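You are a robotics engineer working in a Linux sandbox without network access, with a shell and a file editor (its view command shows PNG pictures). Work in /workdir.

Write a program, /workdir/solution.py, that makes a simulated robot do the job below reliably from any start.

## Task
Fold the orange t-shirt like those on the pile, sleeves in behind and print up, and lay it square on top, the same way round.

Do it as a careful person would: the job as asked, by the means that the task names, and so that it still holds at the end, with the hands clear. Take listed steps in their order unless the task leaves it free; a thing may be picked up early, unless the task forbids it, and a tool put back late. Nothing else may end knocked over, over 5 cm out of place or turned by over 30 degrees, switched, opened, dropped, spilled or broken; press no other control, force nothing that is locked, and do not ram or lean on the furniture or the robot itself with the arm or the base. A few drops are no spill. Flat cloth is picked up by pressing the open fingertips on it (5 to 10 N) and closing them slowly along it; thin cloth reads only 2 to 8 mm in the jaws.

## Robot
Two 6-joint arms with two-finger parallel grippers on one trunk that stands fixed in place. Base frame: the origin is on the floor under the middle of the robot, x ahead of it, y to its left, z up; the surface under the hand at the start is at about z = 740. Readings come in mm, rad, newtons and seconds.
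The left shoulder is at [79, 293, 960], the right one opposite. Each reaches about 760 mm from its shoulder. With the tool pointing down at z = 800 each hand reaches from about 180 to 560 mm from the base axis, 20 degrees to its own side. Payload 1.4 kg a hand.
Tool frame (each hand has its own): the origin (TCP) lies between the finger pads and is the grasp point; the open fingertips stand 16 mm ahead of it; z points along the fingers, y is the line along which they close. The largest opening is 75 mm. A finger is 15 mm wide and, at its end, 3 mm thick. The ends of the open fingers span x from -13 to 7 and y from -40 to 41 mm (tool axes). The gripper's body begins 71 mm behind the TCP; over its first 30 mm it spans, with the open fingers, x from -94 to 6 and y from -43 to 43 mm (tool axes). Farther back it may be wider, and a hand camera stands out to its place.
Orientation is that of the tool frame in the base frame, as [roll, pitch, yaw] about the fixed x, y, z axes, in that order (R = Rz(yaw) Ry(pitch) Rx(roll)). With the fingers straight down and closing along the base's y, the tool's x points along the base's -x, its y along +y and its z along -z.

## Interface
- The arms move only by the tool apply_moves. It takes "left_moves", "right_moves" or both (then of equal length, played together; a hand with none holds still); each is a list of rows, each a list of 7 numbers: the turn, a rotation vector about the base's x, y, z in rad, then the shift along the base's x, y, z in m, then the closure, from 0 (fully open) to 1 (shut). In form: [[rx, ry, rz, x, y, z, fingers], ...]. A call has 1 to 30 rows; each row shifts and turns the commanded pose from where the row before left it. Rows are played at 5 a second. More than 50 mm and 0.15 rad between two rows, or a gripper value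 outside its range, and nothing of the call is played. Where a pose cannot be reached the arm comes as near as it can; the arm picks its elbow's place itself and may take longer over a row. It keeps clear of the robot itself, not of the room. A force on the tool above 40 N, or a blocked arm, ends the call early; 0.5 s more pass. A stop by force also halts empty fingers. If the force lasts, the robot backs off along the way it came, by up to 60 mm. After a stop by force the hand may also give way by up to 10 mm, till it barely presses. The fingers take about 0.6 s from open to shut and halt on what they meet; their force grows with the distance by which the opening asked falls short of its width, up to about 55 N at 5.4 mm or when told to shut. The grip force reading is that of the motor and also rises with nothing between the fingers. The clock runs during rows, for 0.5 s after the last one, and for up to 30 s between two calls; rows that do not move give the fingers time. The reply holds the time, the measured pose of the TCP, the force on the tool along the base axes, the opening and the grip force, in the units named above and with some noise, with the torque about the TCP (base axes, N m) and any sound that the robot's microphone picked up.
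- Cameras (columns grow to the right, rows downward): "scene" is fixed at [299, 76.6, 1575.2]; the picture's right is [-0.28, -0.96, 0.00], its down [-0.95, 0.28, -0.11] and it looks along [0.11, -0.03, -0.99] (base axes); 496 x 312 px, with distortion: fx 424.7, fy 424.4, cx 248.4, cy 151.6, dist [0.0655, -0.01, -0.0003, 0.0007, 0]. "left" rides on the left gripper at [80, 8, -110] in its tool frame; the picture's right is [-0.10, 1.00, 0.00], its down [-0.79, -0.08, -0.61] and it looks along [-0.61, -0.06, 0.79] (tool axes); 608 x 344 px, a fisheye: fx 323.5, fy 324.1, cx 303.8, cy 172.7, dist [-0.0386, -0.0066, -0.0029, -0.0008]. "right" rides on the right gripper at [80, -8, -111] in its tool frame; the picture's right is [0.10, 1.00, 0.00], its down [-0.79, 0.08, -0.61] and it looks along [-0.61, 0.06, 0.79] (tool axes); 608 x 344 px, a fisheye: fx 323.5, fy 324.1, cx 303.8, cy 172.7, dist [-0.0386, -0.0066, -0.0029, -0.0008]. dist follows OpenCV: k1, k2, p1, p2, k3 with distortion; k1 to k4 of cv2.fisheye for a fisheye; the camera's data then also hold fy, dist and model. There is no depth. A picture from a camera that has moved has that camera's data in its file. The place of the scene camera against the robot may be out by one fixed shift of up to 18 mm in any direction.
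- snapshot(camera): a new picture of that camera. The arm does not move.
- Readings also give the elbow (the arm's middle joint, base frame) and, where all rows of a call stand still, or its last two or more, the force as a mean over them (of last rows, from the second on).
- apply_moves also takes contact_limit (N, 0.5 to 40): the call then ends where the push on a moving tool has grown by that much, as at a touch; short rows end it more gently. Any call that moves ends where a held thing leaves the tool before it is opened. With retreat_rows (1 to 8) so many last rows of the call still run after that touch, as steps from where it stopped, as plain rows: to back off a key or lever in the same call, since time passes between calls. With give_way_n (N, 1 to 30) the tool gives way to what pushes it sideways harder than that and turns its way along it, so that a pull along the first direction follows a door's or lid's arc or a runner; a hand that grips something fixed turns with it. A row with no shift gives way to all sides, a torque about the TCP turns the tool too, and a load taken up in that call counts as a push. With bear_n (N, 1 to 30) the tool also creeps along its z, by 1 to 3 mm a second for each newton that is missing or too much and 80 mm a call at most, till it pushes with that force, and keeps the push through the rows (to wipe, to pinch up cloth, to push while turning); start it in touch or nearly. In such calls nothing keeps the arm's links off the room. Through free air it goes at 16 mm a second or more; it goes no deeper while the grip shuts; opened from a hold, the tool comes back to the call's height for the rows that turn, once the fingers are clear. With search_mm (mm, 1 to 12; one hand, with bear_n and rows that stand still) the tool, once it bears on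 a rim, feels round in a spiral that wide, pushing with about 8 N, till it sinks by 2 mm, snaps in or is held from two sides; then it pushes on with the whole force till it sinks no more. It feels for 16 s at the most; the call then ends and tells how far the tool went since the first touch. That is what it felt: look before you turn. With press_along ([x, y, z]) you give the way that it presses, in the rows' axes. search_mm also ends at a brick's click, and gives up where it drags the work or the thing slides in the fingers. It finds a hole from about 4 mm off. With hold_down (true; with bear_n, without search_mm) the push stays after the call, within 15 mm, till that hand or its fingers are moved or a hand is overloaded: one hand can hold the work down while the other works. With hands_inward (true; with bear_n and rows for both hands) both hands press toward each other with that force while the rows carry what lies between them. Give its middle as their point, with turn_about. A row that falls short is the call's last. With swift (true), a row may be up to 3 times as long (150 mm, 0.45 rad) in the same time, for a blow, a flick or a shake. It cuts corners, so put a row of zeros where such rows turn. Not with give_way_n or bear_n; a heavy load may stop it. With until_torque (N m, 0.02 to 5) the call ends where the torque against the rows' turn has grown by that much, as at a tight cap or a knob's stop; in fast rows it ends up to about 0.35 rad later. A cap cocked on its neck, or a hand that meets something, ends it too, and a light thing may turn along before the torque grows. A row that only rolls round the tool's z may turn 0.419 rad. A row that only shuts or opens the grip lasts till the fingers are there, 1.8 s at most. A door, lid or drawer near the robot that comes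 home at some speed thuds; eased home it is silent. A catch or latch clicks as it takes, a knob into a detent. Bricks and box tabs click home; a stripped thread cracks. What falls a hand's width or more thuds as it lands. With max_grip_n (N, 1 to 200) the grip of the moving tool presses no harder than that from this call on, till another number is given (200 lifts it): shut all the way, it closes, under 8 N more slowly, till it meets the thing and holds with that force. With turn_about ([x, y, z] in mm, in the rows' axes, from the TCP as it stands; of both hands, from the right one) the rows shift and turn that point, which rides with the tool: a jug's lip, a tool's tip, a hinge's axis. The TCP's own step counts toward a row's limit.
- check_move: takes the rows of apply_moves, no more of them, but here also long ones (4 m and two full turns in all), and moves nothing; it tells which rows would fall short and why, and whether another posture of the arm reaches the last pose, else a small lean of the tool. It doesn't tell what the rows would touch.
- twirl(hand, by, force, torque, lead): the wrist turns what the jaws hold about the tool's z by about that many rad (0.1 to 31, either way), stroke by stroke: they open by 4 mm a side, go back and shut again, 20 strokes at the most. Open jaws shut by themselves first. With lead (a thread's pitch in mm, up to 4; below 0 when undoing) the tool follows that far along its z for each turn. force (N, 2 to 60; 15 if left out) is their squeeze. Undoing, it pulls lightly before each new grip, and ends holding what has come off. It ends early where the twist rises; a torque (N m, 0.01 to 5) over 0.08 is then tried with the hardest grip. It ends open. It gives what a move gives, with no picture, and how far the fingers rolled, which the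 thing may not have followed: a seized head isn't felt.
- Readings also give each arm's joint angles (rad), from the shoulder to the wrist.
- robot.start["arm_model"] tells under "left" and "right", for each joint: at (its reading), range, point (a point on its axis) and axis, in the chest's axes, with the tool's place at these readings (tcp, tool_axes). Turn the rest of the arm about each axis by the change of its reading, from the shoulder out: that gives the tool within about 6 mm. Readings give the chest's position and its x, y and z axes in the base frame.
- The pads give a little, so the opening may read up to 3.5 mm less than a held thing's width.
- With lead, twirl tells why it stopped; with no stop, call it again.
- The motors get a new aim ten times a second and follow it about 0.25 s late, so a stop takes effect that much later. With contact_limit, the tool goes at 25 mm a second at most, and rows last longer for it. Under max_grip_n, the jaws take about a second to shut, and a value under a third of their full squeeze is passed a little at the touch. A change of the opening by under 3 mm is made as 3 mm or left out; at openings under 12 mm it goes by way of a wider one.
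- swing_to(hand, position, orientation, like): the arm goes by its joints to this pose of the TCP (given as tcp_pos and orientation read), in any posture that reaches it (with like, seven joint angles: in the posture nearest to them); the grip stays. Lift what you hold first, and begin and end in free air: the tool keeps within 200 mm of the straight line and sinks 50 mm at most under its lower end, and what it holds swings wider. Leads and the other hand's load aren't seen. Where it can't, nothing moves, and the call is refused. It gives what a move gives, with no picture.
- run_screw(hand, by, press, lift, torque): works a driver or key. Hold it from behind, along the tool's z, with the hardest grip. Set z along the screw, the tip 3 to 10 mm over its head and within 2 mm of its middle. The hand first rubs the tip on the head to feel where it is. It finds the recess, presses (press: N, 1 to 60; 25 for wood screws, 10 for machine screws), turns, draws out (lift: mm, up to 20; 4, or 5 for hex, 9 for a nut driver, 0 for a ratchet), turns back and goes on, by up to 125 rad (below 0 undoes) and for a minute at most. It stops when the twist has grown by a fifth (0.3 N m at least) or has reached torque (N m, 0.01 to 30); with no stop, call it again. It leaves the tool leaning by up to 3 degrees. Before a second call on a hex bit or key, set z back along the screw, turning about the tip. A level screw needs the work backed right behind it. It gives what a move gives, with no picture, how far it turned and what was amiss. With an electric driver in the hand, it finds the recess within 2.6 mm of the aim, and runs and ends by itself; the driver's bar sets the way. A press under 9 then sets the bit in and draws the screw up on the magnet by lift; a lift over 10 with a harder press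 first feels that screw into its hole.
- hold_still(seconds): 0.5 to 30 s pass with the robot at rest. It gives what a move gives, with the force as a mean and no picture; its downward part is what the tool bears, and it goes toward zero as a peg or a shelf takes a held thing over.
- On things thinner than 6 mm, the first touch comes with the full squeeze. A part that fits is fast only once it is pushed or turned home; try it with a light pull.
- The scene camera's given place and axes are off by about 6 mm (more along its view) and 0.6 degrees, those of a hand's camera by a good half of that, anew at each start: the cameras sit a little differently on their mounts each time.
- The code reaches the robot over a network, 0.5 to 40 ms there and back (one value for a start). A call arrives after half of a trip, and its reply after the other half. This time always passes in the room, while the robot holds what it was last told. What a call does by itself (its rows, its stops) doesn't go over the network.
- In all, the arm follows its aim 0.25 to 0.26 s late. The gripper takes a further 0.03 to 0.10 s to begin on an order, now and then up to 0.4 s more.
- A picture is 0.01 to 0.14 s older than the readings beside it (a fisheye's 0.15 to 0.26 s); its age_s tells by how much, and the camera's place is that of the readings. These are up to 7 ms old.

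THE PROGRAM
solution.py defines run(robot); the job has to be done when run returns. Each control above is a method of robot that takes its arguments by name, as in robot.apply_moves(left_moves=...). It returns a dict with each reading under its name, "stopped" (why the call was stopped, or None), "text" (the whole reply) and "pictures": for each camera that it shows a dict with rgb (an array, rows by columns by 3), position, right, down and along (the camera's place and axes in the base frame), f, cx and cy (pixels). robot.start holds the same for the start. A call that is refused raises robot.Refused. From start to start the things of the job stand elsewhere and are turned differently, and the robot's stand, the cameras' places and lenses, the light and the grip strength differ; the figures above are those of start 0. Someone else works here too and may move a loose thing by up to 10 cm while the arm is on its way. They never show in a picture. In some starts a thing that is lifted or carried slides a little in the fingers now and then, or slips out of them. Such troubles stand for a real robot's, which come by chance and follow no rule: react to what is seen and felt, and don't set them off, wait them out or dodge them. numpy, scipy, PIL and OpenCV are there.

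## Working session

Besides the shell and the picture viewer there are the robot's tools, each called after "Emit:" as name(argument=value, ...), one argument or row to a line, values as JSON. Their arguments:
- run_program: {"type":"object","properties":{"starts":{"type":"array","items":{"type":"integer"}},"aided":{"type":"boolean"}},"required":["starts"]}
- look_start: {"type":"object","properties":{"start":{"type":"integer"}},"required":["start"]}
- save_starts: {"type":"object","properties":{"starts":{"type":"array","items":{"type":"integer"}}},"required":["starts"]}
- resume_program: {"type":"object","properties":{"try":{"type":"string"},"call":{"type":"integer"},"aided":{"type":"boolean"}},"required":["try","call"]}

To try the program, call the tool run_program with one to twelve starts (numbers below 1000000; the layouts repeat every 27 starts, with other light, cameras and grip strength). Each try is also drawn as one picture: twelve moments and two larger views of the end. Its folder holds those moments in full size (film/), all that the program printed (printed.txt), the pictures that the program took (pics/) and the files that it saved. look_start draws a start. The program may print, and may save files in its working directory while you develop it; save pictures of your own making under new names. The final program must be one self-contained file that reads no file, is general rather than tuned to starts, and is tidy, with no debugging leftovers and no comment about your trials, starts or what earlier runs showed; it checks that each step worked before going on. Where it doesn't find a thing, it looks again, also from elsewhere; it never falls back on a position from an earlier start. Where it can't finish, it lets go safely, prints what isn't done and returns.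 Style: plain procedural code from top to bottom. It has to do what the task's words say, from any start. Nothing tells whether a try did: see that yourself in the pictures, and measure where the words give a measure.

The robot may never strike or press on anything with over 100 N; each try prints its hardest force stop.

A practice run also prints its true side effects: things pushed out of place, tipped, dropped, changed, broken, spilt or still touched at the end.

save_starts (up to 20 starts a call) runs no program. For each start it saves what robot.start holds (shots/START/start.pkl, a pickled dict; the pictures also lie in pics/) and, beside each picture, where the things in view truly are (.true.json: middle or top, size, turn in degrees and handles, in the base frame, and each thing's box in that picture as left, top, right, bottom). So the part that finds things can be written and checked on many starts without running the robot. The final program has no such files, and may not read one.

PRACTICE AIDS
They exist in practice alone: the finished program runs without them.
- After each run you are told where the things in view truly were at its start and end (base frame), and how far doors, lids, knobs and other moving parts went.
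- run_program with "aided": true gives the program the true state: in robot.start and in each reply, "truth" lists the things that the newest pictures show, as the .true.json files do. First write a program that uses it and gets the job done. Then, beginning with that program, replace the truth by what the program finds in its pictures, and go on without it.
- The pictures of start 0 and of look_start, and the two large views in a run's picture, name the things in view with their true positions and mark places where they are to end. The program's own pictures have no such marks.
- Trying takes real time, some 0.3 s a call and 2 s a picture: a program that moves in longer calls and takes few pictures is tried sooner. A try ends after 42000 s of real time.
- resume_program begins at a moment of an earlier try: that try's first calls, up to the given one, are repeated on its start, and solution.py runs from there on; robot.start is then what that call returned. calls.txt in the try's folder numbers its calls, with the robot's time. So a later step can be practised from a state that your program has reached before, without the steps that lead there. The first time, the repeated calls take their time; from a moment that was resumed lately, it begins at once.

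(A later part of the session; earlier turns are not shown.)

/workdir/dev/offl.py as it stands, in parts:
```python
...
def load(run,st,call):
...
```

```bash
cd /workdir/dev; cat grasp.py; cat main.py
```

```text
# ---------------------------------------------------------------- handling cloth

def holds(hand):
    return state['opening'][hand] < 1 and state['reading'][hand + '_opening'] > .8


def scoop(grasps, levels, inset, scene, opening=45.):
    """Take cloth by an edge or a corner, given as hand: (point, the edges' outward bearings, tool axes).

    The inner finger pins the cloth while the outer one slides in from the bare table and stands the edge up.
    Gives the points on the edge as they were last seen, and where the fingertips closed."""
    points = {hand: point for hand, (point, _, _) in grasps.items()}
    outward = {hand: heading(np.mean(edges)) for hand, (_, edges, _) in grasps.items()}
    hands, tools = list(grasps), {}
    for hand, (point, edges, axes) in grasps.items():
        along_edge = np.cross(UP, outward[hand])
        along_edge *= np.sign(along_edge @ (point - arm_base(hand)))
        for tip in (point - outward[hand] * inset, point + outward[hand] * (opening / 2 - inset) + UP * 20):
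            axes = reaching(hand, tip, axes, bearing(along_edge))[1]
        tools[hand] = axes

    def above(height):
        return {hand: (points[hand] + outward[hand] * (opening / 2 - inset) + UP * height, tools[hand], opening)
                for hand in hands}

    thickness = (levels[1] - levels[0]) / 2
    go({hand: (*reaching(hand, tip, axes), opening) for hand, (tip, axes, _) in above(85 + thickness).items()}, step=44)
    for repeat in range(3):
        go(above(50 + thickness))
        go(above(34 + thickness))
        if not repeat:
            check_unmoved(scene)
        for hand in hands:
            view = look(hand)
            for edge in grasps[hand][1]:
                log('   offset', hand, edge_offset([view], points[hand], edge, levels))  #DEV
                points[hand] = points[hand] + heading(edge) * (edge_offset([view], points[hand], edge, levels) or 0)
        go(above(12))
        press = dict(bear_n=6, press_along=[0, 0, -1], rows=5)
        go({hand: (None, None, None) for hand in hands}, **press)
        go({hand: (pose(hand)[0] - outward[hand] * (opening / 2 - 1), None, 0) for hand in hands}, **press)
        for hand in hands: look(hand); log('   held', hand, round((points[hand] - pose(hand)[0]) @ outward[hand]), state['reading'][hand + '_opening'])  #DEV
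        hands = [hand for hand in hands if not holds(hand)]
        if not hands:
            tips = {hand: pose(hand)[0] for hand in grasps}
            go({hand: (tip + UP * 26, None, 0) for hand, tip in tips.items()})
            return points, tips
        go({hand: (pose(hand)[0] + UP * 40, None, 20) for hand in hands})
        inset += 4
    raise Trouble('the cloth could not be picked up')


def arc(start, end, top, count=12):
    """Points from start to end that climb to the height top and come down gently, so that cloth lies out flat."""
    shares = np.linspace(0, 1, count + 1)[1:]
    span = np.linalg.norm((end - start)[:2])
    points = start + shares[:, None] * (end - start)
    points[:, 2] = np.minimum(top, np.minimum(start[2] + span * shares, end[2] + .6 * span * (1 - shares)))
    return points


def carry(ways, toward=None, opening=0, rows=1):
    """Take each hand through its list of (tip, axes), leaned as its reach demands; shut fingers must keep their hold."""
    move({hand: [(*reaching(hand, tip, axes, toward), opening) for tip, axes in way] for hand, way in ways.items()},
         step=44, rows=rows)
    if not opening and not all(map(holds, ways)):
        raise Trouble('the cloth slipped out of the fingers')


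def lay_down(ways, onward, sweep, toward=None):
    """Carry cloth to the end of its way and open the fingers as they slide on, which strokes the held edge flat."""
    for part in (slice(-2), slice(-2, None)):
        carry({hand: way[part] for hand, way in ways.items()}, toward)
    for hand in ways: look(hand)  #DEV
    for steps in ([14 * onward, sweep * onward], [(sweep - 5) * onward + 75 * UP]):
        carry({hand: [(way[-1][0] + step, way[-1][1]) for step in steps] for hand, way in ways.items()}, toward, 28, 2)


# ---------------------------------------------------------------- finding the shirt and the pile

def survey():
    """Find the open shirt and, from its outline in several views, the errors of the arms and cameras."""
    state['error'] = {name: np.zeros(len(spread)) for name, spread in SPREAD.items()}
    views = [look(hand) for hand in SIDE]
    park()
    views.append(look('scene'))
    shirt = match_outline(views, SHIRT, np.array([260., 0, 0]), FLAT, reach=400, spin=180)
    shirt = fit_outline(views[-1:], SHIRT, shirt, FLAT, ['scene'], (30, 15, 8))[0]
    log('coarse', shirt)  #DEV
    for along, across, z, yaw in (60, 210, 900, 15), (230, 180, 890, -80), (300, 280, 815, 0), (50, 190, 815, 75):
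        goals = {}
        for hand, side in SIDE.items():
            tip = place(shirt, along, side * across, z)
            tip[0] = max(tip[0], 290)
            goals[hand] = (*reaching(hand, tip, tool(free_yaw(hand, tip, shirt[2] + side * yaw, 100))), 75)
        go(goals, step=44)
        rest()
        views += [look(hand) for hand in SIDE]
    state['shirt'], share = fit_outline(views, SHIRT, shirt, FLAT, list(SPREAD), (60, 30, 15, 8))
    log('survey', state['shirt'], share, state['error'])  #DEV
    park()
    if share < .8:
        raise Trouble('the views of the shirt do not agree')


def find_pile():
    """Find the pile's top shirt; its frame has the origin in the middle of the fold edge."""
    stations = [place(state['pile'], 100, 0, PILE_TOP)] if 'pile' in state else []
    stations += [np.array([x, y * side, PILE_TOP]) for x, y in ((400, 430), (300, 380), (300, 560), (540, 450))
                 for side in (-1, 1)]
    for station in stations:
        hand = HAND[np.sign(station[1])]
        pile, fits = find_print(look_at(hand, station, 0), station, 240), []
        while pile is not None and len(fits) < 3:
            middle = place(pile, 100, 0, PILE_TOP)
            view = look_at(hand, middle, pile[2])
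            pile = find_print(view, middle)
            if pile is not None:
                pile, share = fit_outline([view], FOLDED, pile, PILE)
                log('pile', pile, share)  #DEV
                fits.append((share, pile))
                if share > .9:
                    break
        park([hand])
        share, pile = max(fits, key=lambda fit: fit[0], default=(0, None))
        if share > .5:
            state['pile'] = pile
            return
    raise Trouble('the pile was not found')


# ---------------------------------------------------------------- folding

def sticking_out(view, shirt, side):
    """The (along, across) of the edge points on one side of the shirt that lie well beyond its fold line."""
    points = seen_edges([view], shirt, STRIP)[0] * [1, side]
    limit = np.interp(points[:, 0], [-20, 0, 220, 247, 341, 453, 473], [0, 185, 185, 225, 280, 100, 0])
    return points[(points[:, 1] > SIDE_FOLD + 35) & (points[:, 1] < limit)]


def fold_side(side):
    """Turn one side of the shirt, with its sleeve, in over the back."""
    hand, done = HAND[side], state['folded']
    scene = look('scene')
    outline = np.clip(SHIRT, [0, -WIDTH / 2 if -1 in done else -np.inf], [np.inf, WIDTH / 2 if 1 in done else np.inf])
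    shirt = match_outline([scene], outline, state['shirt'], FLAT)
    shirt = state['shirt'] = fit_outline([scene], SHIRT, shirt, FLAT)[0]
    log('refit', shirt)  #DEV
    along, across = state.get(('flap', side), (324, 248))
    inward = shirt[2] - 90 * side
    grasp = place(shirt, along, side * across), [inward + 180], tool(shirt[2], 5, inward)
    start = scoop({hand: grasp}, FLAT, 20, scene)[1][hand]
    along, across = within(shirt, start)
    end = place(shirt, along, 2 * side * SIDE_FOLD - across, start[2] + 24 + 5 * len(done))
    way = [(tip, tool(shirt[2])) for tip in arc(start + UP * 24, end, start[2] + 65)]
    try:
        lay_down({hand: way}, heading(inward), 45, shirt[2])
    except Trouble as trouble:
        print('While folding a side:', trouble)
        let_go()
    park([hand])
    scene = look('scene')
    plan_picture('step%d' % (len(done) + 1), [scene]); log(truth())  #DEV
    points = sticking_out(scene, shirt, side)
    if len(points) > 10:
        along = np.clip(points[points[:, 1].argmax(), 0], 30, 324)
        state['flap', side] = along, points[np.argsort(abs(points[:, 0] - along))[:6], 1].max()
        raise Trouble('a side of the shirt still sticks out')
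    done.append(side)


def fold_half():
    """Take the hem by both corners, draw the shirt within reach and lay the hem up to the collar."""
    views = look_over(state['shirt'], 220)
    plan_picture('strip', views)  #DEV
    strip, length, width = measure(views, state['shirt'], 440, WIDTH, STRIP)
    state['shirt'] = strip
    keep('sides', frame=strip)  #DEV
    if length < 380:
        raise Trouble('the shirt does not lie flat')
    grasps = {}
    for hand, side in SIDE.items():
        corner, edges = place(strip, 0, side * width / 2), [strip[2] + 180 * side, strip[2] + 90 * side]
        for edge, other in edges, edges[::-1]:
            corner = corner + heading(edge) * (edge_offset(views, corner - 28 * heading(other), edge, STRIP) or 0)
        yaw = free_yaw(hand, corner, strip[2] + 45 * side)
        grasps[hand] = corner, edges, lean(tool(yaw, 6, yaw - 90 * side), 24, yaw + 180)
    corners, tips = scoop(grasps, STRIP, 28, views[-1])

    forward = heading(strip[2])
    hem = within(strip, list(corners.values()))[:, 0].mean()
    (left_along, left_across), (right_along, right_across) = within(strip, [tips['left'], tips['right']])
    pull = max(0, (min(tip[0] for tip in tips.values()) - 235) / forward[0])
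    reach = 2 * hem + HEM_FOLD - (left_along + right_along) / 2 - pull
    log('hem', hem, left_along, left_across, right_along, right_across, 'pull', pull)  #DEV
    starts, ways = {}, {}
    for hand, side in SIDE.items():
        start, axes = starts[hand] = tips[hand] - pull * forward + UP * 14, pose(hand)[1]
        end = place(strip, reach, side * (left_across - right_across) / 2, tips[hand][2] + 34)
        last = tool(free_yaw(hand, end, strip[2] + 80 * side), 22, strip[2] - 90 * side)
        spin = Rotation.from_matrix(last @ axes.T).as_rotvec()
        path = arc(start, end, tips[hand][2] + 130, 14)
        ways[hand] = [(tip, cv2.Rodrigues(spin * (k + 1) / len(path))[0] @ axes) for k, tip in enumerate(path)]
    carry({hand: [start] for hand, start in starts.items()})
    state['shirt'] = np.r_[place(strip, hem - pull, 0)[:2], strip[2]]
    try:
        lay_down(ways, forward, 38)
    except Trouble:
        back = {hand: [(tip, axes) for tip in arc(pose(hand)[0], start, start[2] + 90)]
                for hand, (start, axes) in starts.items() if holds(hand)}
        if back:
            lay_down(back, -forward, 20)
        raise
    park()
    state['shirt'] = np.r_[place(state['shirt'], 215, 0)[:2], strip[2]]


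HANG = 10


def find_packet():
    """Measure the folded shirt. Gives its length, whether its print is up, and the scene camera's view."""
    views = look_over(state['shirt'], LENGTH / 2)
    printed = find_print(views[0], place(state['shirt'], FLOWER, 0, PACKET[1]))
    plan_picture('packet' if printed is None else 'flipped', views, corner=place(state['shirt'], 115, 0)[:2] - 200, shape=(400, 400), z=752); log(truth())  #DEV
    packet, length, width = measure(views, state['shirt'] if printed is None else printed, LENGTH, WIDTH, PACKET)
    keep('half' if printed is None else 'flipped', frame=packet, pile=state['pile'], length=length, width=width)  #DEV
    if abs(length - LENGTH) > 2 * TOLERANCE or abs(width - WIDTH) > 2 * TOLERANCE:
        raise Trouble('the folded shirt is not the right size')
    state['shirt'] = packet
    return length, printed is not None, views[-1]


def turn_over():
    """Lift the packet by its fold edge with both hands till it hangs, and lay it out again with the print up."""
    length, print_up, scene = find_packet()
    if print_up:
        return
    packet, pile_side = state['shirt'], np.sign(state['pile'][1])

    def facing(side, direction):
        return tool(direction - 90 * side, 33, direction - 90 * side)

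    grasps = {hand: (place(packet, 0, side * HAND_GAP / 2), [packet[2] + 180], lean(facing(side, packet[2]), 11, packet[2]))
              for hand, side in SIDE.items()}
    tips = scoop(grasps, PACKET, 20, scene, 40)[1]
    gap = np.linalg.norm(tips['left'] - tips['right'])

    def both_hands(path, directions):
        return {hand: [(point + side * gap / 2 * heading(direction + 90), facing(side, direction))
                       for point, direction in zip(path, directions)] for hand, side in SIDE.items()}

    top = np.array([275., -40 * pile_side, TABLE + length + HANG])
    corner = place(state['pile'], LENGTH, -pile_side * WIDTH / 2, top[2]) - top
    direction = pile_side * min(40, abs(bearing(corner)) - np.degrees(np.arcsin(140 / np.linalg.norm(corner))))
    end = np.r_[top[:2], TABLE + 26] + (length + 20) * heading(direction)
    start = (tips['left'] + tips['right']) / 2 + UP * 26
    carry(both_hands(np.linspace(start, top, 9)[1:], np.linspace(packet[2], direction, 9)[1:]))
    state['shirt'] = np.r_[end[:2] + BITE * heading(direction)[:2], direction + 180]
    lay_down(both_hands(np.linspace(top, end, 11)[1:], [direction] * 10), heading(direction), 35)
    park()
    if not state.get('quick') and not find_packet()[1]:
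        raise Trouble('the print does not show')


# ---------------------------------------------------------------- bringing the shirt to the pile

def way_round(hand, start, direction, pile):
    """The hand's path and the packet's directions round the pile's collar end, and then straight along its top.

    The packet trails the hand. Its middle is led along a curve that leaves it square to the pile."""
    inward = -SIDE[hand]
    middle = start * [1, 1, 0] + TABLE * UP - DRAWBAR * heading(direction)
    aside = inward * within(pile, middle)[1]
    path, directions = np.array([middle + DRAWBAR * heading(direction)]), [direction]
    for room in range(200, 100, -5) if aside > 40 else []:
        turning = place(pile, LENGTH + room, 0)
        marks = np.array([middle, middle + heading(direction) * .45 * np.linalg.norm(turning - middle),
                          place(pile, LENGTH + room + 10, inward * min(130, aside / 2)), turning,
                          place(pile, LENGTH + room - 70, 0)])
        curve, shares = BPoly(marks[:, None], [0, 1]), np.linspace(0, 1, 200)
        directions = bearing(curve(shares, 1).T)
        path = curve(shares) + DRAWBAR * np.array([heading(d) for d in directions])
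        if np.linalg.norm((path - arm_base(hand))[100:, :2], axis=1).max() < 745 - room / 2:
            break
    log('round', direction, 'room', locals().get('room'))  #DEV
    path = np.vstack([path, place(pile, 0, 0)])
    directions = np.unwrap(np.r_[direction, directions, pile[2] + 180], period=360)[1:]
    run = np.r_[0, np.cumsum(np.linalg.norm(np.diff(path, axis=0), axis=1))]
    even = np.linspace(0, run[-1], max(4, int(run[-1] / 30)))
    return np.array([np.interp(even, run, column) for column in path.T]).T, np.interp(even, run, directions)


def towing(hand, path, directions, pile):
    """The hand's poses along its path: low over the table, high over the pile's edge, and down again onto the pile."""
    poses = []
    for point, direction in zip(path, directions):
        fold_edge = within(pile, point + np.outer([-.5, 0, .5], WIDTH * heading(direction + 90)))
        clearance = np.linalg.norm(fold_edge - np.clip(fold_edge, [-50, -WIDTH / 2], [LENGTH, WIDTH / 2]), axis=1).min()
        landing = PILE_TOP + 22 + .55 * np.linalg.norm(point - path[-1])
        tip = np.r_[point[:2], min(TOW_HIGH, TOW_LOW + np.linalg.norm(point - path[0]), landing)]
        yaw = free_yaw(hand, tip, direction - 90 * SIDE[hand], 105)
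        poses.append((tip, lean(tool(yaw, TOW_LEAN, yaw), np.interp(clearance, [10, 70], [TOW_RAKE, 0]), direction + 180)))
    return poses


def take_to_pile():
    """Take the packet by the middle of its fold edge and tow it onto the pile from the collar end."""
    if not state.get('quick'): find_pile()
    length, print_up, scene = find_packet()
    if not print_up:
        raise Trouble('the print does not show')
    packet, pile = state['shirt'], state['pile']
    hand = HAND[np.sign(pile[1])]
    direction = wrapped(packet[2] + 180)
    yaw = direction - 90 * SIDE[hand]
    grasp = place(packet, 0, 0), [direction], lean(tool(yaw, TOW_LEAN, yaw), 11, direction + 180)
    start = scoop({hand: grasp}, PACKET, 20, scene, 40)[1][hand]
    watch(pile); shot(hand)  #DEV
    target = np.r_[place(pile, 6, -7 * SIDE[hand])[:2], pile[2]]
    path, directions = way_round(hand, start, direction, target)
    way = towing(hand, path, directions, pile)
    for first in range(1, len(way) - 3, 5):
        state['shirt'] = np.r_[path[first, :2], directions[first] + 180]
        carry({hand: way[first:min(first + 5, len(way) - 3)]})
        shot('left', hand)  #DEV
    lay_down({hand: way[-3:]}, -heading(pile[2]), 35)
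    final(pile)  #DEV


def check_pile():
    """Make sure that the shirt on top shows its print in the middle and keeps to the pile's edges."""
    pile = state['pile']
    middle = place(pile, 100, 0, PILE_TOP + 20)
    view = look_at(HAND[np.sign(pile[1])], middle, pile[2])
    park()
    top = find_print(view, middle)
    log('CHECK print', None if top is None else (within(pile, place(top, FLOWER, 0)) - [FLOWER, 0], wrapped(top[2] - pile[2])))  #DEV
    if top is None or abs(wrapped(top[2] - pile[2])) > 30:
        raise Trouble('its print does not show the right way round')
    if abs(within(pile, place(top, FLOWER, 0)) - [FLOWER, 0]).max() > TOLERANCE:
        raise Trouble('it does not lie square on the pile')


def run(robot):
    state.update(robot=robot, reading=robot.start, folded=[], tints={camera: [] for camera in SPREAD},
                 opening={hand: robot.start[hand + '_opening'] for hand in SIDE})
    variants(robot)  #DEV
    steps = [('finding the shirt', survey), ('finding the pile', find_pile),
             ('folding in the right side', lambda: fold_side(-1)), ('folding in the left side', lambda: fold_side(1)),
             ('folding the shirt in half', fold_half), ('turning the print up', turn_over),
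             ('taking the shirt to the pile', take_to_pile), ('leaving the shirt square on the pile', check_pile)]
    for number, (name, step) in enumerate(steps):
        for _ in range(3):
            try:
                log('STEP', name)  #DEV
                step()
                break
            except (Trouble, robot.Refused) as trouble:
                print(f'Trouble in {name}: {trouble}')
                log('TROUBLE', trouble)  #DEV
                let_go()
        else:
            print('Not done:', ', '.join(name for name, _ in steps[number:]))
            return
    print('The shirt lies folded on the pile.')
```

View /workdir/start0/pics/000_scene.png

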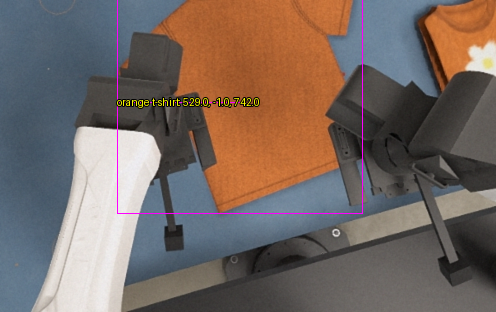

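```bash
cd /workdir/dev; cat old14/main.py | sed -n '/^def find_packet/,$p'; cat devhead.py devtail.py rhead.py e12.py mk.sh res.sh; ls /workdir/runs | tail -5; ls /workdir/runs/020_start108
```

```text
def find_packet(pile):
    """The folded shirt's frame and length, whether its print is up, and the scene camera's view of it."""
    park()
    views = look_over(state['shirt'], LENGTH / 2)
    plan_picture('packet', views, corner=place(state['shirt'], 115, 0)[:2] - 200, shape=(400, 400), z=752); log(truth())  #DEV
    printed = find_print(views[0], place(state['shirt'], FLOWER, 0), PACKET[1])
    print_up = printed is not None and np.linalg.norm(printed[:2] - pile[:2]) > LENGTH / 2
    if state['turned'] and not print_up:
        state['shirt'] = state['packet']
    packet, length, width = measure(views, printed if print_up else state['shirt'], LENGTH, WIDTH, PACKET)
    keep('half', frame=packet, pile=pile, length=length, width=width)  #DEV
    if abs(length - LENGTH) > 2 * TOLERANCE or abs(width - WIDTH) > 2 * TOLERANCE:
        raise Trouble('the folded shirt is not the right size')
    state['shirt'] = state['packet'] = packet
    return packet, length, print_up, views[-1]


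def take_to_pile():
    """Take the packet by its fold edge, turn its print up, and tow it onto the pile from the collar end."""
    if not state['turned']:
        state['pile'] = find_pile('right')
    pile = state['pile']
    packet, length, print_up, scene = find_packet(pile)
    hand = 'right' if pile[1] < packet[1] else 'left'
    side = SIDE[hand]
    wrist_turn = side * (pile[2] + 90 * side - bearing(np.r_[pile[:2], 0] - arm_base(hand)))
    slant = np.clip(wrist_turn - 110, 0, 25)
    log('slant', slant)  #DEV
    inward = packet[2] - side * slant
    axes = tool(wrapped(inward + 180 * print_up) - 90 * side, 11, inward)
    grasp = place(packet, 0, side * BITE * np.tan(np.radians(slant))), [inward + 180], axes
    start = scoop({hand: grasp}, PACKET, 20, scene, 40)[1][hand]
    direction = wrapped(packet[2] + 180) if print_up else roll_over(hand, start, packet, length, slant)
    watch(pile)  #DEV
    path, directions = way_round(hand, pose(hand)[0], direction, np.r_[place(pile, 0, -7 * side)[:2], pile[2]])
    way = towing(hand, path, directions, slant)[1:]
    for part in (way[:-12], way[-12:-9], way[-9:-6]): carry({hand: part}); look('left'); look(hand)  #DEV
    way = way[-6:]  #DEV
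    lay_down({hand: way}, -heading(pile[2]), 35)
    final(pile)  #DEV


def check_pile():
    """Make sure that the shirt on top shows its print in the middle and keeps to the pile's edges."""
    pile = state['pile']
    middle = place(pile, 100, 0, PILE_TOP + 20)
    view = look_at(HAND[np.sign(pile[1])], middle, pile[2])
    park()
    top = find_print(view, middle, middle[2])
    log('CHECK print', None if top is None else (within(pile, place(top, FLOWER, 0)) - [FLOWER, 0], wrapped(top[2] - pile[2])))  #DEV
    if top is None or abs(wrapped(top[2] - pile[2])) > 30:
        raise Trouble('its print does not show the right way round')
    if abs(within(pile, place(top, FLOWER, 0)) - [FLOWER, 0]).max() > TOLERANCE:
        raise Trouble('it does not lie square on the pile')


def run(robot):
    state.update(robot=robot, reading=robot.start, folded=[], turned=False, tints={camera: [] for camera in SPREAD},
                 opening={hand: robot.start[hand + '_opening'] for hand in SIDE})
    variants(robot)  #DEV
    steps = [('finding the shirt', survey), ('folding in the right side', lambda: fold_side(-1)),
             ('folding in the left side', lambda: fold_side(1)), ('folding the shirt in half', fold_half),
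             ('taking the shirt to the pile', take_to_pile), ('leaving the shirt square on the pile', check_pile)]
    for number, (name, step) in enumerate(steps):
        for _ in range(3):
            try:
                log('STEP', name)  #DEV
                step()
                break
            except (Trouble, robot.Refused) as trouble:
                print(f'Trouble in {name}: {trouble}')
                log('TROUBLE', trouble)  #DEV
                let_go()
        else:
            print('Not done:', ', '.join(name for name, _ in steps[number:]))
            return
    print('The shirt lies folded on the pile.')
import time, pickle, os, sys
import numpy as np
np.set_printoptions(precision=1, suppress=True, linewidth=200)
CENTRES={0:(529,-1),1:(456,-15),2:(508,68),3:(475,-42),4:(440,63),5:(528,-52),6:(473,43),7:(524,19),8:(449,44),9:(486,3),10:(513,11),11:(453,130),12:(496,42),13:(438,-129)}
def log(*a):
    with open('log.txt','a') as f: print(*a,file=f)
def trace(at,part):
    r=state['reading']; state['n']+=1
    nm=[sys._getframe(k).f_code.co_name for k in (2,3,4)]; nm=[x for x in nm if x not in ('go','carry')][0]
    out=f" c{state['n']} {nm} t={r['clock']:.0f}/{time.time()-state['t0']:.0f}"
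    for h in part:
        p,R=pose(h); q,Q,w=at[h]
        out+=f" |{h[0]} {np.round(p).astype(int)} e={np.round(p-q).astype(int)} re={np.degrees(Rotation.from_matrix(R@Q.T).magnitude()):.0f} tilt={np.degrees(np.arccos(min(1,-R[2,2]))):.0f} op={r[h+'_opening']}"
    log(out)
    for l in r['text'].split('\n'):
        if 'joints allow' not in l and 'so far' not in l and (':' not in l[:45] or 'reach' in l or 'stop' in l or 'sound' in l): log('   !!',l.replace('out of reach, approached as far as the arm can','OOR')[:200])
def truth(name='orange t-shirt'):
    t=[x for x in (state.get('truth') or []) if x['name']==name]
    return max(t,key=lambda x:x['centre'][2]) if t else None
def layout(robot):
    T=[x for x in robot.start['truth'] if x['name']=='orange t-shirt'][0]
    return min(CENTRES,key=lambda k:np.hypot(*(np.array(CENTRES[k])-T['centre'][:2])))
def plan_picture(name,views,corner=(130,-380),shape=(640,760),cell=1.,z=743):
    ims=[top_view(v,corner,shape,cell,z)[::-1,::-1] for v in views]
    cv2.imwrite(name+'.png',np.hstack(ims)[...,::-1])
def keep(name,**kw):
    pickle.dump(dict(error=state['error'],opening=state['opening'],n=state['n'],**kw),open(name+'.pkl','wb'))
    log('KEEP',name,'call',state['n'])


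def variants(robot):
    global TOW_HIGH, TOW_LEAN, TOW_RAKE
    state.update(n=0, t0=time.time()); st=layout(robot)
    h,TOW_LEAN,TOW_RAKE={0:(105,15,0),4:(105,15,0),9:(105,15,0),1:(105,15,30),7:(105,15,30),13:(105,15,30),3:(85,15,0),6:(85,15,0),11:(85,15,0),8:(85,15,30),10:(85,15,30),12:(85,15,30)}[st]; TOW_HIGH=TABLE+h; log('LAYOUT',st,h,TOW_LEAN,TOW_RAKE)
def watch(pile):
    p=np.array([420,330,930.]); b=bearing(place(pile,130,0)-p)
    go({'left':(p,tool(b+15,33,b),75)},step=44)
def final(pile,name='final'):
    look('left'); v=look_at('right',place(pile,105,0,800),pile[2]); T=truth(); P=truth('folded orange t-shirt'); log(T)
    c=place(pile,115,0)[:2]; t=top_view(v,c-200,(400,400),1,800); t=cv2.warpAffine(t,cv2.getRotationMatrix2D((200,200),-pile[2],1),(400,400))
    cv2.rectangle(t,(200-95,200-115),(200+94,200+114),(0,255,0),1); cv2.imwrite(name+'.png',t[30:370,40:360][::-1,::-1,::-1])
    seen=pile
    if P:
        tp=np.r_[place(np.r_[P['centre'][:2],P['yaw']+90],-114.5,0)[:2],P['yaw']+90]; log('PILE now in seen frame',within(pile,tp[:2]).round(),round(tp[2]-pile[2],1),P['centre'][2]); pile=tp
    if T: log('RESULT corners',within(pile,np.array(T['corners'])).round().astype(int).tolist(),'own',within(pile,np.array(T['own_corners'])).round().astype(int).tolist(),'neck',within(pile,np.array(T['neck'])).round(),'top',T['top_z'])
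    look_at('right',place(seen,105,0,800),seen[2]-80,330)


def resume(robot, pkl):
    d = pickle.load(open(pkl, 'rb'))
    state.update(robot=robot, reading=robot.start, error=d['error'], opening={h: 75 for h in SIDE}, tints={c: [] for c in SPREAD}, n=d['n'], t0=time.time(), shirt=d['frame'], pile=d['pile'], shots=[])
    return d
def observe(target, p, hand='left', tilt=33):
    p = np.array(p, float); b = bearing(target - p)
    go({hand: (p, tool(b, tilt, b), 75)}, step=44)
def shot(*cams):
    for c in cams:
        v = look(c); state.setdefault('shots', []).append(cv2.resize(v['rgb'][::-1, ::-1][45:200, 205:405], (310, 240), interpolation=cv2.INTER_CUBIC) if c == 'left' else cv2.resize(v['rgb'][:, 80:524], (310, 240), interpolation=cv2.INTER_AREA) if c == 'right' else cv2.resize(v['rgb'][:, 46:450], (310, 240)))
    S = state['shots'] + [np.zeros((240, 310, 3), np.uint8)] * (-len(state['shots']) % 6)
    cv2.imwrite('seq.png', np.vstack([np.hstack(S[k:k + 6]) for k in range(0, len(S), 6)])[..., ::-1])


def run(robot):
    global TOW_HIGH
    TOW_HIGH = TABLE + 100
    d = resume(robot, '/workdir/runs/018_start108/half.pkl'); state['quick'] = 1
    turn_over()
    take_to_pile()
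cd /workdir/dev; cat devhead.py "$@" > ../solution.py; python3 -m py_compile ../solution.py
r=$1; shift; for s in "$@"; do f=../runs/${r}_start$s/log.txt; echo $s $(grep -h 'LAYOUT' $f | cut -c8-) '|' $(grep -h MEASURE $f | sed 's/.*\]//') '|' $(grep -h '^round' $f | awk '{print $4}') $(grep -h 'PILE now' $f | cut -c23- | sed 's/771.0//') $(grep -h RESULT $f | sed 's/own.*neck/neck/;s/RESULT corners//;s/, /,/g'); done
018_start119
018_start120
018_start121
019_start108
020_start108
calls.txt
film
film.png
final.png
flipped.pkl
flipped.png
half.pkl
log.txt
packet.png
pics
printed.txt
seq.png
solution.py
```

```bash
cd /workdir/dev; cat > piles.py <<'E'
import pickle,glob,numpy as np
np.set_printoptions(precision=0,suppress=True)
for f in sorted(glob.glob('../runs/018_start*/flipped.pkl')):
    d=pickle.load(open(f,'rb')); p=d['pile']; 
    h=lambda a:np.array([np.cos(np.radians(a)),np.sin(np.radians(a))])
    c=lambda u,v:p[:2]+u*h(p[2])+v*h(p[2]+90)
    print(f[8:20],'call',d['n'],'pile',p,'innerfold',c(0,95),round(np.linalg.norm(c(0,95)-[60,300])),'innercollar',c(229,95),round(np.linalg.norm(c(229,95)-[60,300])),'outerfold',c(0,-95),'| packet',d['frame'],round(d['length']),round(d['width']))
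E
python3 piles.py; cat ../runs/020_start108/log.txt | cut -c1-210; cat dry.py; cat seq.py
```

```text
018_start108 call 145 pile [ 345. -438.    0.] innerfold [ 344. -343.] 703 innercollar [ 573. -341.] 822 outerfold [ 345. -533.] | packet [553. -58. 167.] 237 189
018_start109 call 139 pile [ 337. -408.    8.] innerfold [ 324. -314.] 669 innercollar [ 551. -284.] 763 outerfold [ 349. -502.] | packet [549. -74. 162.] 238 208
018_start111 call 145 pile [ 328. -437.  -12.] innerfold [ 348. -344.] 706 innercollar [ 572. -391.] 860 outerfold [ 309. -530.] | packet [548. -65. 168.] 232 215
018_start112 call 145 pile [ 221. -253.  -25.] innerfold [ 261. -167.] 508 innercollar [ 468. -264.] 696 outerfold [ 180. -339.] | packet [545. -58. 170.] 242 196
018_start114 call 141 pile [ 306. -540.   32.] innerfold [ 256. -459.] 784 innercollar [ 450. -338.] 748 outerfold [ 356. -620.] | packet [547. -52. 169.] 235 185
018_start115 call 145 pile [ 299. -380.  -11.] innerfold [ 317. -287.] 641 innercollar [ 542. -330.] 793 outerfold [ 282. -474.] | packet [550. -71. 165.] 217 211
018_start116 call 133 pile [ 234. -477.   20.] innerfold [ 202. -388.] 702 innercollar [ 418. -311.] 708 outerfold [ 266. -567.] | packet [552. -58. 169.] 241 208
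018_start117 call 145 pile [ 319. -460.   17.] innerfold [ 291. -369.] 708 innercollar [ 509. -301.] 750 outerfold [ 347. -551.] | packet [559. -54. 166.] 239 213
018_start118 call 133 pile [ 328. -436.   -7.] innerfold [ 340. -342.] 700 innercollar [ 567. -371.] 841 outerfold [ 316. -530.] | packet [543. -64. 163.] 228 210
018_start119 call 133 pile [ 345. -333.  -14.] innerfold [ 368. -240.] 622 innercollar [ 590. -295.] 797 outerfold [ 322. -425.] | packet [549. -71. 163.] 218 214
018_start120 call 133 pile [ 388. -364.   -6.] innerfold [ 397. -269.] 662 innercollar [ 625. -292.] 819 outerfold [ 378. -458.] | packet [557. -67. 167.] 222 205
018_start121 call 136 pile [ 268. -528.    8.] innerfold [ 255. -434.] 759 innercollar [ 482. -401.] 818 outerfold [ 282. -622.] | packet [543. -71. 162.] 237 212
 c101 look_at t=114/4 |l [506 143 948] e=[-2  1  4] re=1 tilt=9 op=74.9
 c104 park t=119/10 |l [283 438 927] e=[ 3 -2 -3] re=2 tilt=1 op=74.9
{'name': 'orange t-shirt', 'centre': [533.0, 0.0, 752.0], 'corners': [[426.0, 76.0, 748.0], [443.0, -100.0, 760.0], [647.0, -91.0, 749.0], [633.0, 105.0, 749.0]], 'top_z': 776.0, 'own_corners': [[627.0, -54.0, 
MEASURE [437.7  -9.8   7. ] 214 184
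KEEP half call 105
 c106 scoop t=124/17 |l [425  54 835] e=[-6  6  2] re=2 tilt=34 op=39.4 |r [442 -73 832] e=[-3 -6 -1] re=1 tilt=34 op=40.1
 c107 scoop t=125/18 |l [438  43 804] e=[ 7 -5  6] re=1 tilt=36 op=39.4 |r [448 -66 801] e=[3 1 3] re=0 tilt=35 op=40.1
 c108 scoop t=126/21 |l [430  48 780] e=[-1  0 -2] re=0 tilt=35 op=39.4 |r [449 -63 787] e=[5 4 5] re=1 tilt=35 op=40.1
   offset left 3.0924202057330303
   offset right 7.441691018830786
 c112 scoop t=126/31 |l [430  44 755] e=[ 2 -3  3] re=1 tilt=35 op=39.4 |r [439 -67 753] e=[1 1 1] re=0 tilt=35 op=40.1
 c113 scoop t=128/53 |l [429  44 753] e=[-1  0 -2] re=0 tilt=35 op=39.6 |r [440 -66 748] e=[ 1  1 -5] re=0 tilt=35 op=40.1
 c114 scoop t=130/82 |l [452  35 755] e=[  4 -11   2] re=3 tilt=38 op=4.6 |r [463 -55 751] e=[4 9 4] re=3 tilt=37 op=6.0
   held left 23 4.6
   held right 27 6.0
 c117 scoop t=130/100 |l [444  41 760] e=[ -8   5 -21] re=3 tilt=36 op=4.3 |r [455 -59 755] e=[ -7  -4 -23] re=2 tilt=36 op=6.0
 c118 turn_over t=133/153 |l [297  89 957] e=[-4 11 -7] re=3 tilt=31 op=4.1 |r [244  -4 955] e=[-4 -6 -9] re=2 tilt=31 op=5.8
 c119 lay_down t=135/186 |l [457 -30 815] e=[2 1 9] re=1 tilt=33 op=4.1 |r [ 396 -106  814] e=[-6 -1  8] re=1 tilt=33 op=5.8
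 c120 lay_down t=136/202 |l [491 -58 771] e=[-2 -1  5] re=1 tilt=35 op=4.1 |r [ 442 -130  770] e=[1 2 4] re=1 tilt=34 op=5.8
 c123 lay_down t=137/226 |l [524 -83 768] e=[ 2 -5  2] re=1 tilt=39 op=27.6 |r [ 471 -154  766] e=[ 1 -2  0] re=1 tilt=33 op=27.8
 c124 lay_down t=138/235 |l [516 -75 823] e=[ -1   0 -18] re=1 tilt=39 op=27.6 |r [ 467 -152  831] e=[  2  -3 -10] re=1 tilt=32 op=27.8
 c125 park t=144/242 |l [280 439 939] e=[ 0 -1  9] re=1 tilt=1 op=72.7 |r [ 281 -435  936] e=[1 5 6] re=2 tilt=1 op=73.0
 c126 look_at t=147/245 |l [ 303 -117  962] e=[2 4 3] re=1 tilt=6 op=72.7
 c129 park t=151/251 |l [277 433 926] e=[-3 -7 -4] re=1 tilt=0 op=72.7
{'name': 'orange t-shirt', 'centre': [421.0, -57.0, 755.0], 'corners': [[268.0, -59.0, 748.0], [456.0, -181.0, 753.0], [539.0, -58.0, 752.0], [399.0, 105.0, 746.0]], 'top_z': 781.0, 'own_corners': [[334.0, -89.
MEASURE [ 512.5 -119.3  144.4] 239 187
KEEP flipped call 130
 c131 scoop t=154/255 |r [ 513 -124  839] e=[ 0 -4  6] re=2 tilt=14 op=39.6
 c132 scoop t=155/256 |r [ 512 -121  798] e=[-1 -2  0] re=0 tilt=14 op=39.6
 c133 scoop t=156/257 |r [ 515 -119  785] e=[3 1 3] re=1 tilt=14 op=39.6
   offset right -8.193918631942608
 c136 scoop t=157/263 |r [ 506 -112  751] e=[ 0  2 -1] re=1 tilt=14 op=39.6
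 c137 scoop t=158/278 |r [ 505 -112  742] e=[ -1   0 -10] re=0 tilt=14 op=39.6
 c138 scoop t=160/296 |r [ 499 -105  741] e=[ 9 -4  0] re=1 tilt=14 op=2.4
   held right 11 2.4
 c140 scoop t=161/306 |r [ 488 -105  745] e=[-11   0 -22] re=2 tilt=14 op=2.4
 c141 watch t=164/345 |l [418 338 931] e=[-2  8  1] re=1 tilt=33 op=72.7
round -35.641102235306164 room 130
 c143 take_to_pile t=167/371 |r [ 609 -207  838] e=[-7  6 -2] re=2 tilt=20 op=2.4
 c146 take_to_pile t=168/390 |r [ 706 -344  854] e=[ 2  1 14] re=1 tilt=40 op=2.4
 c149 take_to_pile t=171/416 |r [ 692 -496  834] e=[ 1 -1 -6] re=1 tilt=43 op=2.4
 c152 take_to_pile t=174/453 |r [ 549 -483  832] e=[ 1 -3 -8] re=1 tilt=11 op=2.4
 c155 take_to_pile t=176/480 |r [ 453 -431  845] e=[ 4 -1  5] re=1 tilt=1 op=2.4
 c158 lay_down t=177/494 |r [ 417 -432  839] e=[ 0 -2  0] re=0 tilt=0 op=2.4
 c159 lay_down t=178/506 |r [ 354 -430  808] e=[1 1 4] re=0 tilt=0 op=2.4
 c161 lay_down t=179/523 |r [ 313 -427  803] e=[-5  4 -1] re=1 tilt=1 op=28.3
 c162 lay_down t=180/529 |r [ 321 -433  876] e=[-2 -2 -3] re=0 tilt=0 op=28.3
 c164 look_at t=184/533 |r [ 321 -436 1010] e=[ 0 -2 -2] re=1 tilt=2 op=74.9
{'name': 'orange t-shirt', 'centre': [461.0, -426.0, 801.0], 'corners': [[338.0, -403.0, 803.0], [376.0, -505.0, 810.0], [590.0, -488.0, 785.0], [579.0, -325.0, 791.0]], 'top_z': 828.0, 'own_corners': [[512.0, 
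PILE now in seen frame [-15.  -4.] 2.7 771.0
RESULT corners [[8, 39], [41, -65], [256, -59], [253, 104]] own [[182, 19], [189, -11], [216, 52], [189, 12]] neck [241.  59.] top 828.0
 c167 look_at t=188/539 |r [ 433 -352  967] e=[-4  2 10] re=1 tilt=1 op=74.9
from fake import *
import cv2
open('log.txt','w')
sts=list(map(int,sys.argv[1:])); IM=np.full((3*380,4*400,3),255,np.uint8); tw=S.towing
for n,st in enumerate(sts):
    R=Fake(st); R.Refused=KeyError; d=pickle.load(open(f'/workdir/runs/009_start{st}/survey.pkl','rb')); frame=d['frame']; S.log('=====',st); S.state.clear()
    pile=pickle.load(open(f'/workdir/runs/011_start{st}/half.pkl','rb'))['pile']
    S.layout=lambda r:st; S.match_outline=lambda v,o,g,*a,**k:frame if k.get('spin') else g
    S.fit_outline=lambda v,o,f,*a,**k:(f,1.); S.find_pile=lambda:S.state.update(pile=pile)
    S.find_print=lambda v,near,*a:(S.state['pile'] if near[2]>790 else S.state['shirt'] if abs(S.wrapped(S.state['shirt'][2]))>90 else None)
    px=lambda p:np.round(np.stack([400*(n%4)+(130-np.asarray(p)[...,1])/2,380*(n//4)+(930-np.asarray(p)[...,0])/2],-1)).astype(np.int32)
    def towing(hand,path,dirs,pile,*a):
        w=tw(hand,path,dirs,pile,*a); cv2.polylines(IM,[px([S.place(pile,*q) for q in S.box(229,189)])],True,(0,0,255),2)
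        for k,((t,R_),dd) in enumerate(zip(w,dirs)):
            if k%2==0: cv2.polylines(IM,[px([S.place(np.r_[t[:2],dd+180],*q) for q in S.box(229,189)-[10,0]])],True,(255,180,150),1)
        for k,((t,R_),dd) in enumerate(zip(w,dirs)):
            cv2.circle(IM,tuple(px(t).tolist()),2,(0,0,0),-1)
            if k%2==0: cv2.putText(IM,'%d/%d'%(t[2]-740,np.degrees(np.arccos(-S.reaching(hand,t,R_)[1][2,2]))),tuple(px(t).tolist()),0,.4,(0,0,0))
        cv2.putText(IM,str(st),tuple(px([900,100]).tolist()),0,.7,(0,0,0)); return w
    S.towing=towing
    S.run(R)
cv2.imwrite('/workdir/tmp/m.png',IM)
import sys,glob,os
from PIL import Image, ImageDraw
A=[]
for r in sys.argv[1:]:
  for D in sorted(glob.glob(f'/workdir/runs/{r}*')):
    i=Image.open(D+'/seq.png').convert('RGB')
    if os.path.exists(D+'/final.png'):
        f=Image.open(D+'/final.png').resize((226,240)); i.paste(f,(i.width-270,i.height-240))
    ImageDraw.Draw(i).text((3,3),D[-12:],fill=(255,255,0)); A.append(i)
W=Image.new('RGB',(max(a.width for a in A),sum(a.height for a in A))); y=0
for a in A: W.paste(a,(0,y)); y+=a.height
W.save('/workdir/tmp/m.png')
```

```bash
cd /workdir/dev; python3 sheet.py 018 205 'flipped:0,0,400,400' 108 109 111 112 114 115 116 117 118 119 120 121; cat sheet.py fake.py
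```

```text
import sys,glob,os
from PIL import Image, ImageDraw
# sheet.py run height 'name[:x0,y0,x1,y1];...' starts...
run=sys.argv[1]; H=int(sys.argv[2]); specs=sys.argv[3].split(';'); tiles=[]
for st in sys.argv[4:]:
    D=glob.glob(f'/workdir/runs/{run}_start{st}')+glob.glob(f'/workdir/runs/{run}_start{st}_*'); row=[]
    for sp in specs:
        nm,*b=sp.split(':'); f=f'{D[0]}/{nm}.png'
        if not os.path.exists(f): continue
        i=Image.open(f).convert('RGB')
        if b: i=i.crop([int(x) for x in b[0].split(',')])
        i=i.resize((int(i.width*H/i.height),H),Image.LANCZOS); ImageDraw.Draw(i).text((3,3),f'{st} {nm}',fill=(255,255,0)); row.append(i)
    if row: tiles.append(row)
w=max(sum(i.width for i in r) for r in tiles); per=min(len(tiles),max(1,1800//w)); W=Image.new('RGB',(w*per,H*((len(tiles)+per-1)//per)))
for k,r in enumerate(tiles):
    x=w*(k%per)
    for i in r: W.paste(i,(x,H*(k//per))); x+=i.width
W.save('/workdir/tmp/m.png')
# dry run with a kinematic stand-in robot: catches code errors, prints poses
import sys,pickle,importlib.util,os,numpy as np
os.makedirs('/workdir/tmp/dry',exist_ok=True); os.chdir('/workdir/tmp/dry')
sp=importlib.util.spec_from_file_location('S','/workdir/solution.py'); S=importlib.util.module_from_spec(sp); sp.loader.exec_module(S)
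from scipy.spatial.transform import Rotation as Rot
class Fake:
    def __init__(s,st):
        s.start=pickle.load(open(f'/workdir/shots/{st}/start.pkl','rb')); s.r={k:v for k,v in s.start.items() if k!='pictures'}; s.r['text']=''; s.r['stopped']=None; s.rows=0
    def apply_moves(s,**kw):
        for h in ('left','right'):
            for row in kw.get(h+'_moves',[]):
                assert np.linalg.norm(row[:3])<=.15 and np.linalg.norm(row[3:6])<=.05,row
                s.r[h+'_tcp_pos']=np.array(s.r[h+'_tcp_pos'])+1000*np.array(row[3:6])
                s.r[h+'_orientation']=(Rot.from_rotvec(row[:3])*Rot.from_euler('xyz',s.r[h+'_orientation'])).as_euler('xyz')
                s.r[h+'_opening']=max(3,round(75*(1-row[6])))
                tip,ax=S.read_pose(h) if S.state['reading'] is s.r else (None,None)
                if tip is not None:
                    P,A=S.joints(h,tip,ax); q6=np.degrees(np.arccos(-ax[:,0]@A[4])); span=np.linalg.norm(P[3]-P[1])
                    if q6>116 or span>503 or tip[0]<200: S.log('   ?? limit',h,tip.round(),'q6',round(q6),'span',round(span))
            if 'bear_n' in kw and h+'_moves' in kw: s.r[h+'_tcp_pos'][2]+=745-S.read_pose(h)[0][2]
        s.r['clock']+=.2*max(len(v) for k,v in kw.items() if k.endswith('moves'))+.5
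        return s.r
    def hold_still(s,**kw): return s.r
    def snapshot(s,camera):
        p=dict(s.start['pictures'][camera]); p['rgb']=np.zeros_like(p['rgb']); return {'pictures':{camera:p}}
```

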